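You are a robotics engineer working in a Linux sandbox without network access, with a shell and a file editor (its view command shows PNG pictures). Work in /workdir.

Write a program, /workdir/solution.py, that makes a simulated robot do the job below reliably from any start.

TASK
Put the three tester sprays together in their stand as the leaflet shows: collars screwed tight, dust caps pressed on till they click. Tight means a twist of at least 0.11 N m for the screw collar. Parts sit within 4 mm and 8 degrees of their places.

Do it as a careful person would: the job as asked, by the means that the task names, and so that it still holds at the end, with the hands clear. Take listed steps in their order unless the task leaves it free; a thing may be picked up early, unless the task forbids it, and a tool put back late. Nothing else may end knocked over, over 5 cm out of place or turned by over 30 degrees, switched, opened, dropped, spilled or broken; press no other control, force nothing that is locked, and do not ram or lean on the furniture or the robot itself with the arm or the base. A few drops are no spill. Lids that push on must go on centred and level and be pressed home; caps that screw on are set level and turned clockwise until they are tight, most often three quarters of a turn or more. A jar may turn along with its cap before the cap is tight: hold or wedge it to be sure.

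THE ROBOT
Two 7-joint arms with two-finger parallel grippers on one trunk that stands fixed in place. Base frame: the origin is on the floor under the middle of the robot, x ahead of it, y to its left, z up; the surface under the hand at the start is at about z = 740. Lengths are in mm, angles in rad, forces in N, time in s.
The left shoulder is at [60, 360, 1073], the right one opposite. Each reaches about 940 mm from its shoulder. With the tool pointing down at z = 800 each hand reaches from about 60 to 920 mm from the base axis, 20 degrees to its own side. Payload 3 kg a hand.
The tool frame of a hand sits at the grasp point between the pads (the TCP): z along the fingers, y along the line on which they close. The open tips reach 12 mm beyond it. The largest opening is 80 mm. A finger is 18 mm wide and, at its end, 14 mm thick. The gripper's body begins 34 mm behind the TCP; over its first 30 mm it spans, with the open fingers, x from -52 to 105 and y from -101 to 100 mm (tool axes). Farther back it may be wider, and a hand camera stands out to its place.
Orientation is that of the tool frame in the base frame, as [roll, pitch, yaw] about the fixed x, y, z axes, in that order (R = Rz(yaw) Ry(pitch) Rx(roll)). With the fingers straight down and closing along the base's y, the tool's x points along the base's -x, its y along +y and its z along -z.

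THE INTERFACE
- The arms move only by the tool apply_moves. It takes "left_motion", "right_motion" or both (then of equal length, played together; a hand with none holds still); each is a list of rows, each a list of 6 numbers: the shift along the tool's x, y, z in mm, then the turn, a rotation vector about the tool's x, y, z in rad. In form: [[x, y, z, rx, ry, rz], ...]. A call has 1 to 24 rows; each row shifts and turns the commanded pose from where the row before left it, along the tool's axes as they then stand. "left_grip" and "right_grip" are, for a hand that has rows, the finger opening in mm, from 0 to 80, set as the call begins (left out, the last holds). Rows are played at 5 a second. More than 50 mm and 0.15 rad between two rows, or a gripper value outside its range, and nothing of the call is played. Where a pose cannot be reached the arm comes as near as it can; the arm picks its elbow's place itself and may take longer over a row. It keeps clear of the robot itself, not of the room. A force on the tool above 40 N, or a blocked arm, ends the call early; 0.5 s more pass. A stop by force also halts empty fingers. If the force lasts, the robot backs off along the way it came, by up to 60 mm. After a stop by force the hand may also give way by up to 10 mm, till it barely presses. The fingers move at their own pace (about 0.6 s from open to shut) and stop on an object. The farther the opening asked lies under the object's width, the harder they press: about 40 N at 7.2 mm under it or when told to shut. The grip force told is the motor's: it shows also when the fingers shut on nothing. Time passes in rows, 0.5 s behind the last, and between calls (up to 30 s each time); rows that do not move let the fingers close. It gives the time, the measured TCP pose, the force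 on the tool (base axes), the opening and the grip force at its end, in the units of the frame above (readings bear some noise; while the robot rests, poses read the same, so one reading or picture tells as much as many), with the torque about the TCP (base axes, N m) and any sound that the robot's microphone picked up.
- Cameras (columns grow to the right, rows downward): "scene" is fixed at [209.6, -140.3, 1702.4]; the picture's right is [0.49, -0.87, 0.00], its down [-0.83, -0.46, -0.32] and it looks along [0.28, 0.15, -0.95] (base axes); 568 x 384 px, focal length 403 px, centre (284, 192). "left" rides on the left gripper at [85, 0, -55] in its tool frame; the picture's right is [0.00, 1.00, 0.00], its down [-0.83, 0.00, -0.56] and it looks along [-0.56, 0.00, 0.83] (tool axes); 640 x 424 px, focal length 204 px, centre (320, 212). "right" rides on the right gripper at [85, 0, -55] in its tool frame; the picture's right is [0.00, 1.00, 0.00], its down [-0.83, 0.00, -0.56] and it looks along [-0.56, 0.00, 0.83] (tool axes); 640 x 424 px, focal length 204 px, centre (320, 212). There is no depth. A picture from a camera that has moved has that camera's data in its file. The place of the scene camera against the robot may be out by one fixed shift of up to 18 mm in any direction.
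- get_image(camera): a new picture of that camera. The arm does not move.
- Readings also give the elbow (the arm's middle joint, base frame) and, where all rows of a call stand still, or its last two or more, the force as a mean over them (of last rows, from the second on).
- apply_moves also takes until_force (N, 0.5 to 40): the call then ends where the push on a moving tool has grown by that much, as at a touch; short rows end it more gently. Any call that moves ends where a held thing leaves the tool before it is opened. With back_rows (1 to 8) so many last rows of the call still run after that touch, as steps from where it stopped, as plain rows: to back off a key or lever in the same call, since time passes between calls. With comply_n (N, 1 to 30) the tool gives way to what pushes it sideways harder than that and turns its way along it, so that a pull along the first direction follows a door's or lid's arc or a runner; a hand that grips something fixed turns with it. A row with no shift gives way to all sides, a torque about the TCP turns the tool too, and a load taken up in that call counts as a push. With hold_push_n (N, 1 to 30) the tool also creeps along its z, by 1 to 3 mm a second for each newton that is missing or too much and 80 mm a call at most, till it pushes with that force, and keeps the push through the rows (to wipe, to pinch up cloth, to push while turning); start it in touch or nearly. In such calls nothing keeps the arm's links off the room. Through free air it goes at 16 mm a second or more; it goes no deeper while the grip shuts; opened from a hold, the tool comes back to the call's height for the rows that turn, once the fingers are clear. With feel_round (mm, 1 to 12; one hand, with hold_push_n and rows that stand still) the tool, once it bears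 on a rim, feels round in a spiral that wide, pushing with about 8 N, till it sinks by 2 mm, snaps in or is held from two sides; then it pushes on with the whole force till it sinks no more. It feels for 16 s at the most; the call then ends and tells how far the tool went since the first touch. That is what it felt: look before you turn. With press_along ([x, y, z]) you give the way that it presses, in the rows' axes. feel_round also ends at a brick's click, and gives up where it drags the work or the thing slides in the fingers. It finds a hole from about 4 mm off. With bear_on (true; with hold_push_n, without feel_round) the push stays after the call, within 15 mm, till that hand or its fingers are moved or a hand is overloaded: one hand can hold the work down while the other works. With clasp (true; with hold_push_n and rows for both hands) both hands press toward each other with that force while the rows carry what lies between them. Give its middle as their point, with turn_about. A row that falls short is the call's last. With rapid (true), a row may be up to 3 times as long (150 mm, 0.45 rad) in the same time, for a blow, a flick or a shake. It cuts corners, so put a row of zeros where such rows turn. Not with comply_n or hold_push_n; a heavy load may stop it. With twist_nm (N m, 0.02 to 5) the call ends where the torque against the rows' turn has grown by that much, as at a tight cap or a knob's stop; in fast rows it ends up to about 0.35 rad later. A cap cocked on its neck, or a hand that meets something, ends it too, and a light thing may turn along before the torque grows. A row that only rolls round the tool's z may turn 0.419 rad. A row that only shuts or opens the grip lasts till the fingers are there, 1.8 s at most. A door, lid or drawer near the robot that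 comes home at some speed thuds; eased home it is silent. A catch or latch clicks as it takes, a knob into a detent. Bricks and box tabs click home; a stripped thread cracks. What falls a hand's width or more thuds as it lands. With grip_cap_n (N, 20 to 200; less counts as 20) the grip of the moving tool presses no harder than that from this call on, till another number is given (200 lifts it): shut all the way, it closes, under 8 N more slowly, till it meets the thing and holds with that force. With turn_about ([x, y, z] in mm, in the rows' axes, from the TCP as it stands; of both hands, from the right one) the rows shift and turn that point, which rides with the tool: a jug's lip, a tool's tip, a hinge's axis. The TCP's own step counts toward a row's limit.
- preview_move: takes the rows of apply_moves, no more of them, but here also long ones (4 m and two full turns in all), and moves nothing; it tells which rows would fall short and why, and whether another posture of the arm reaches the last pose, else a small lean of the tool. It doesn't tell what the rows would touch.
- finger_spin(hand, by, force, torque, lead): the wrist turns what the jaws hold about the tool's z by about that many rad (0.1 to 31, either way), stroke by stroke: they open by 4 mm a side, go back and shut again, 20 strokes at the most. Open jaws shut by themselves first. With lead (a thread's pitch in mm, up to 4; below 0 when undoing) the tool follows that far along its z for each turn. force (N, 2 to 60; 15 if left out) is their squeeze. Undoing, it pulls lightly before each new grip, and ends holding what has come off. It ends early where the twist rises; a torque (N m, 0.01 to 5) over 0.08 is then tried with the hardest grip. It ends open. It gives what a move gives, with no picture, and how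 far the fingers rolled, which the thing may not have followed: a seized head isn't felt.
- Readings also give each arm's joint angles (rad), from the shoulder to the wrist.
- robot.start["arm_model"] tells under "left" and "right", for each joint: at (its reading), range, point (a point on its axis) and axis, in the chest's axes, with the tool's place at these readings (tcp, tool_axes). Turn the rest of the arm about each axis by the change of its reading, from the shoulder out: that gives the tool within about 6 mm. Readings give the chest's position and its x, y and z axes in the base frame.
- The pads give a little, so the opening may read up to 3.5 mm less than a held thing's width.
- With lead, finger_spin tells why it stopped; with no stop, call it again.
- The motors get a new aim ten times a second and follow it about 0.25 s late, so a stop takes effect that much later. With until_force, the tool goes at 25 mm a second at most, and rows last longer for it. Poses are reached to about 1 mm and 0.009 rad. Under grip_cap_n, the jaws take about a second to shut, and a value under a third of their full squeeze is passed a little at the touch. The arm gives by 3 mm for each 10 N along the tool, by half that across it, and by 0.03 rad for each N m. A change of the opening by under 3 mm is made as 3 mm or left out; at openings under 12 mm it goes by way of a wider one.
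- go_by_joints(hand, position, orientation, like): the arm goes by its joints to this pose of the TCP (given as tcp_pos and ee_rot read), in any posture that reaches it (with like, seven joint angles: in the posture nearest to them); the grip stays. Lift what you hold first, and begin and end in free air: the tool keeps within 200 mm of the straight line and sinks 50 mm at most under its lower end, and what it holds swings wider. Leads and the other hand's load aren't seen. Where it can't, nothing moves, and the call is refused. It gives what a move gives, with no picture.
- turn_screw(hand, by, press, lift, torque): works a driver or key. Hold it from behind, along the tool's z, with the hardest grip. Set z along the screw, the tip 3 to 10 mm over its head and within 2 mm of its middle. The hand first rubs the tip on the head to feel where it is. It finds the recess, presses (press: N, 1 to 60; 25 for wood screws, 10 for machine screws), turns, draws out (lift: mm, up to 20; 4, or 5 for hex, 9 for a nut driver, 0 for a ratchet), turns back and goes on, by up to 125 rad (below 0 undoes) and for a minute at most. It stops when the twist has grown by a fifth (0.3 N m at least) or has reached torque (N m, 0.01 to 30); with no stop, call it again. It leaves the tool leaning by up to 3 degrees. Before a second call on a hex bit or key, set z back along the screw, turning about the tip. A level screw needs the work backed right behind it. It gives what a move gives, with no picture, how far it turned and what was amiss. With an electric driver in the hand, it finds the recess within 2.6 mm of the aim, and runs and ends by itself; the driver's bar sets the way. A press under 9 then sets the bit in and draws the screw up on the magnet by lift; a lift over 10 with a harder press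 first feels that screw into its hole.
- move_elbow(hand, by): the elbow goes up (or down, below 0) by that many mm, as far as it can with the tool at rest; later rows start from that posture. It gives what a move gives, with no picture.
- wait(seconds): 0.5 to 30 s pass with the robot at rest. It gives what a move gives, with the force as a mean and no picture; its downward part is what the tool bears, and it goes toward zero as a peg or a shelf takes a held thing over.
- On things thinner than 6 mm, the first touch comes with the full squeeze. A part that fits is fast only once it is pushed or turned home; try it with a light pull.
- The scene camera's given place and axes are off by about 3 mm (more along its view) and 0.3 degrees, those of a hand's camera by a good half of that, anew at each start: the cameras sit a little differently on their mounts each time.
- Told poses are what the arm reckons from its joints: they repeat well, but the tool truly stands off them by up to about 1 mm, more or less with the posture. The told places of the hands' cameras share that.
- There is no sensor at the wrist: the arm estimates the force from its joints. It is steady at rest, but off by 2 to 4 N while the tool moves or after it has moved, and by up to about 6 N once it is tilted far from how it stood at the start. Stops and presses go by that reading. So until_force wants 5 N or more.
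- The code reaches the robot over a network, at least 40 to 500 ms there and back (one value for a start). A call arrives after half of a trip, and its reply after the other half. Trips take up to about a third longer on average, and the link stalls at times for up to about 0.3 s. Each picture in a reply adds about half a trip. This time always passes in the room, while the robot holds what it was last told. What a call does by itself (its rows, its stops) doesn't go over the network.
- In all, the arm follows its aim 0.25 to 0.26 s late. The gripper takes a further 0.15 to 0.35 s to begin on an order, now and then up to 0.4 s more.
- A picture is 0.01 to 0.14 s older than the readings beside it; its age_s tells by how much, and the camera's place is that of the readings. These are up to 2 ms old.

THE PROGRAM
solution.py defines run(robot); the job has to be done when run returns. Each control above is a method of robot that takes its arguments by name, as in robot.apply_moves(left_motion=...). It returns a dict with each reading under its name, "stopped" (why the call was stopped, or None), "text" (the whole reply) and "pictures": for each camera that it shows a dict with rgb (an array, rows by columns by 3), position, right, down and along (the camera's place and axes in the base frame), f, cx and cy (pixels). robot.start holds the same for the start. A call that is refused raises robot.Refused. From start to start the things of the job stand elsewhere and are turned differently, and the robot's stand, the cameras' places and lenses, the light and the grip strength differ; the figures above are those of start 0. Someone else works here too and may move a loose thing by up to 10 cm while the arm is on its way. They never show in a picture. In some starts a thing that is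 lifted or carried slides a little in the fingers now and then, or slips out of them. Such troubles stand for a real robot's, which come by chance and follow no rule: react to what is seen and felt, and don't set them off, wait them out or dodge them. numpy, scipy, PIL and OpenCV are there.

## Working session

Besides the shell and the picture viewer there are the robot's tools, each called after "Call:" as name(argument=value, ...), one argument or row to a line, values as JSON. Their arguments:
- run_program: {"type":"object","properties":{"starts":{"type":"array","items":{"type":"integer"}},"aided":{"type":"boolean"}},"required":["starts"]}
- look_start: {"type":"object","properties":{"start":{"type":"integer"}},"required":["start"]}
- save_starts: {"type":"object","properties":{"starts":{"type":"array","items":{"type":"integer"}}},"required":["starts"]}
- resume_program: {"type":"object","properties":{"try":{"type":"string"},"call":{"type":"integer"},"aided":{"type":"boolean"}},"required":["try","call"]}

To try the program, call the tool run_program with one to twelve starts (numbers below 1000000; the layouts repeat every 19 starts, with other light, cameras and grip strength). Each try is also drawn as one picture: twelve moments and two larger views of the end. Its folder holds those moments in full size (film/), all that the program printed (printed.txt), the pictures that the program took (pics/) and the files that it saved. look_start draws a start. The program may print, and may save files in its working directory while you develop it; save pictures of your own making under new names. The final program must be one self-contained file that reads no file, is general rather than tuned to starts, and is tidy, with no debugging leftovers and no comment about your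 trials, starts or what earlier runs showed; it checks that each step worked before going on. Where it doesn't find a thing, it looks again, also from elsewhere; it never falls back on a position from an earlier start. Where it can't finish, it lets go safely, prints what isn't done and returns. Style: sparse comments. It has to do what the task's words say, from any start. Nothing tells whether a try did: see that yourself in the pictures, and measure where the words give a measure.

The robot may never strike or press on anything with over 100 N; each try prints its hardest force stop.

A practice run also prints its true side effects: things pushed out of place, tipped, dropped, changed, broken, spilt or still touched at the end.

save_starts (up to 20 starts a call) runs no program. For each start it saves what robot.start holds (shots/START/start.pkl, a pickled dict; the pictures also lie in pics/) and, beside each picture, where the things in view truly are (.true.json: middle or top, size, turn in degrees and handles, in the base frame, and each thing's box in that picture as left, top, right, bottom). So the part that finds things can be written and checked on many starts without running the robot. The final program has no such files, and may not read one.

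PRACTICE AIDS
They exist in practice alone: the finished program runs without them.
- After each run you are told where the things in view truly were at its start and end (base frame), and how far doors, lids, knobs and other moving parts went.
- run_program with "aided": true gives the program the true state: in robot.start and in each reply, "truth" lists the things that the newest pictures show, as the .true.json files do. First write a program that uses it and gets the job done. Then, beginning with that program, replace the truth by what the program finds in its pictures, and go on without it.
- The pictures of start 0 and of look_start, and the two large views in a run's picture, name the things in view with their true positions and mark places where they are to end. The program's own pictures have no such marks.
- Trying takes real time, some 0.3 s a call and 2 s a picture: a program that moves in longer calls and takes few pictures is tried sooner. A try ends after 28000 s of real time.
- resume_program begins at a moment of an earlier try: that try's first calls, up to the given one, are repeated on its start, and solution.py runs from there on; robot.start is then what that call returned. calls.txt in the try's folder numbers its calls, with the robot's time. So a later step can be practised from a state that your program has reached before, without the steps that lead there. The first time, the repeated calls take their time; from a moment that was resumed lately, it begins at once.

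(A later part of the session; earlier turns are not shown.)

View /workdir/v/end059.png

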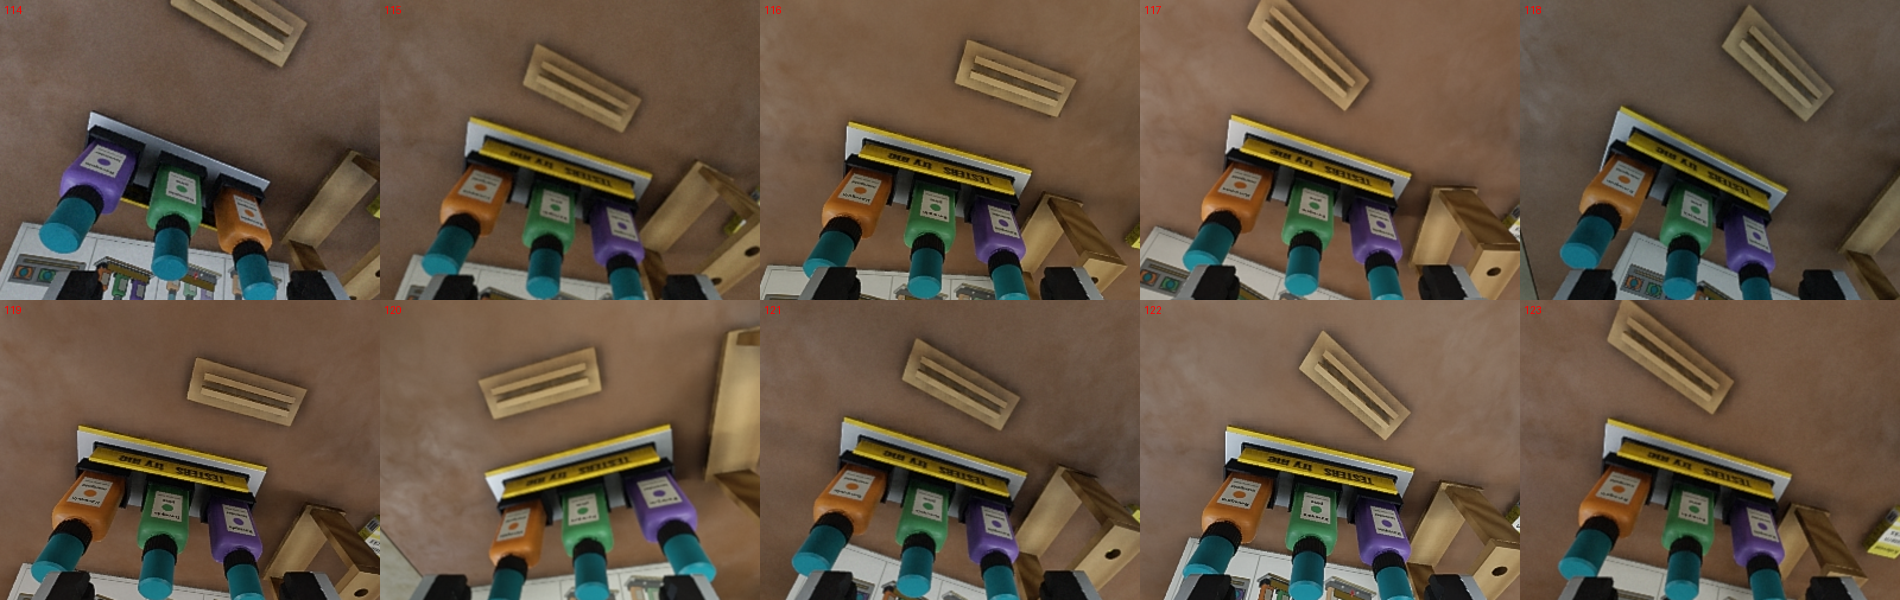

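View /workdir/v/slips059.png

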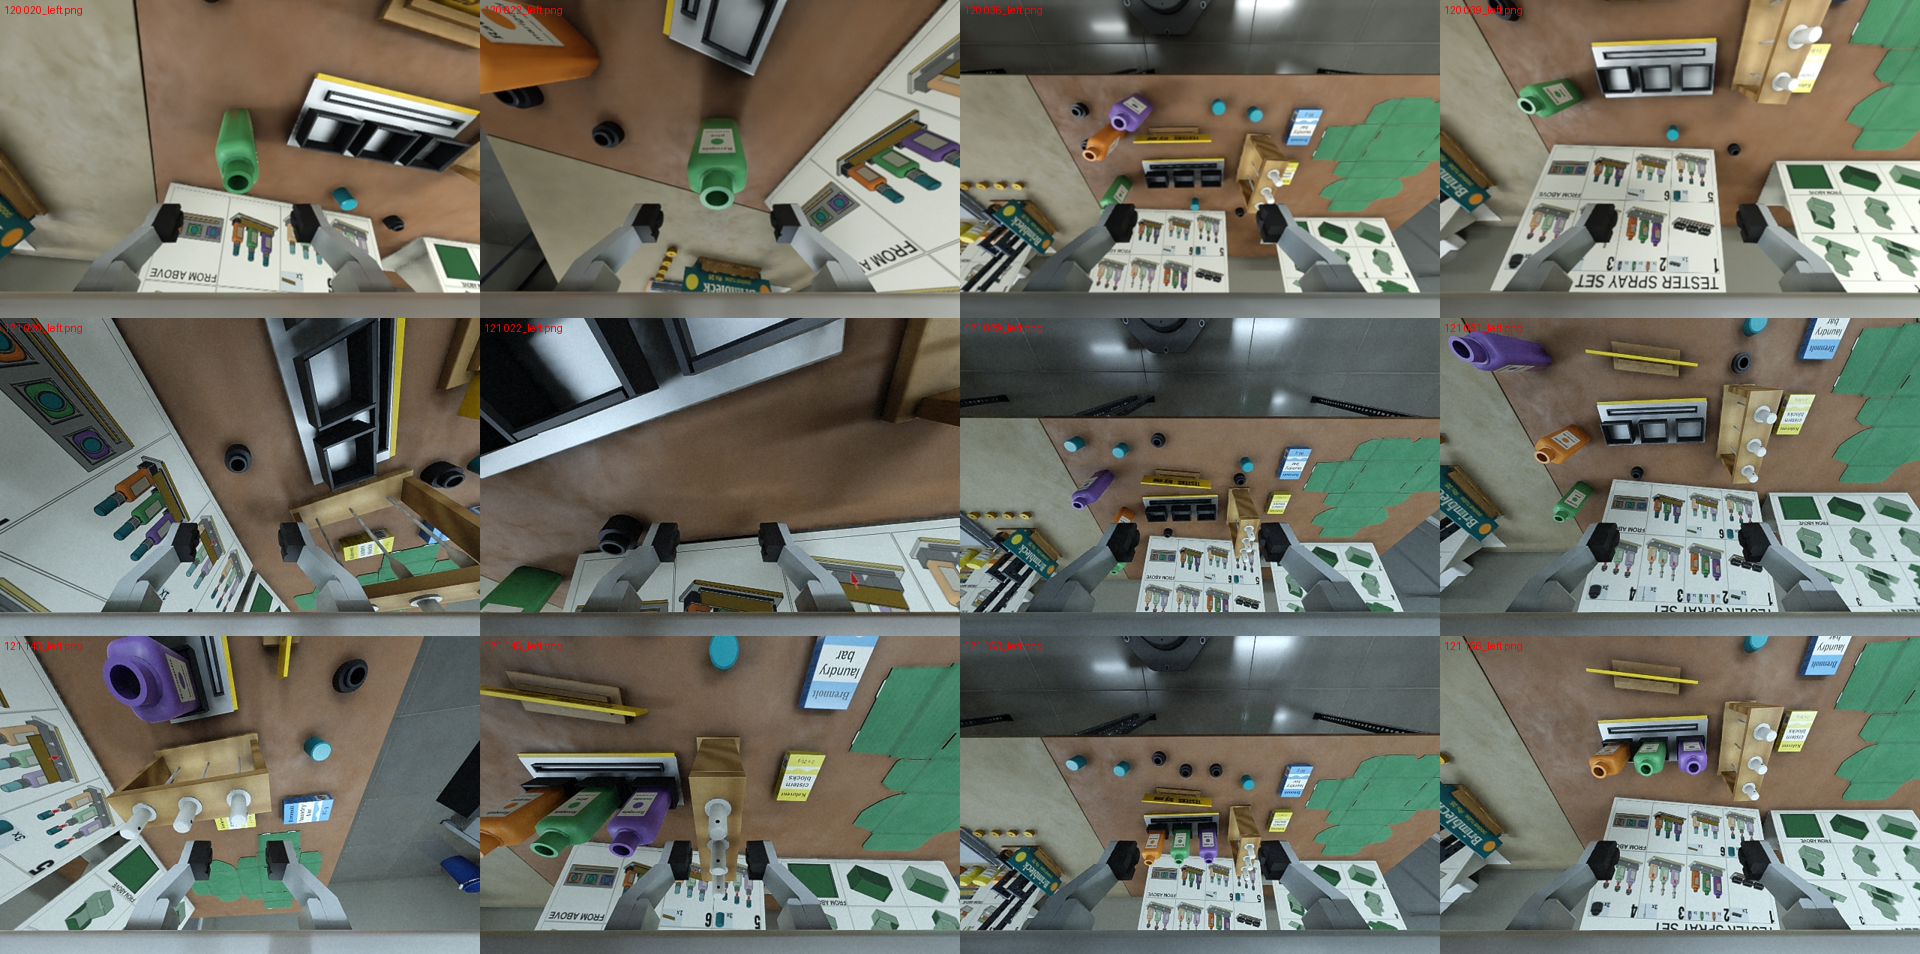

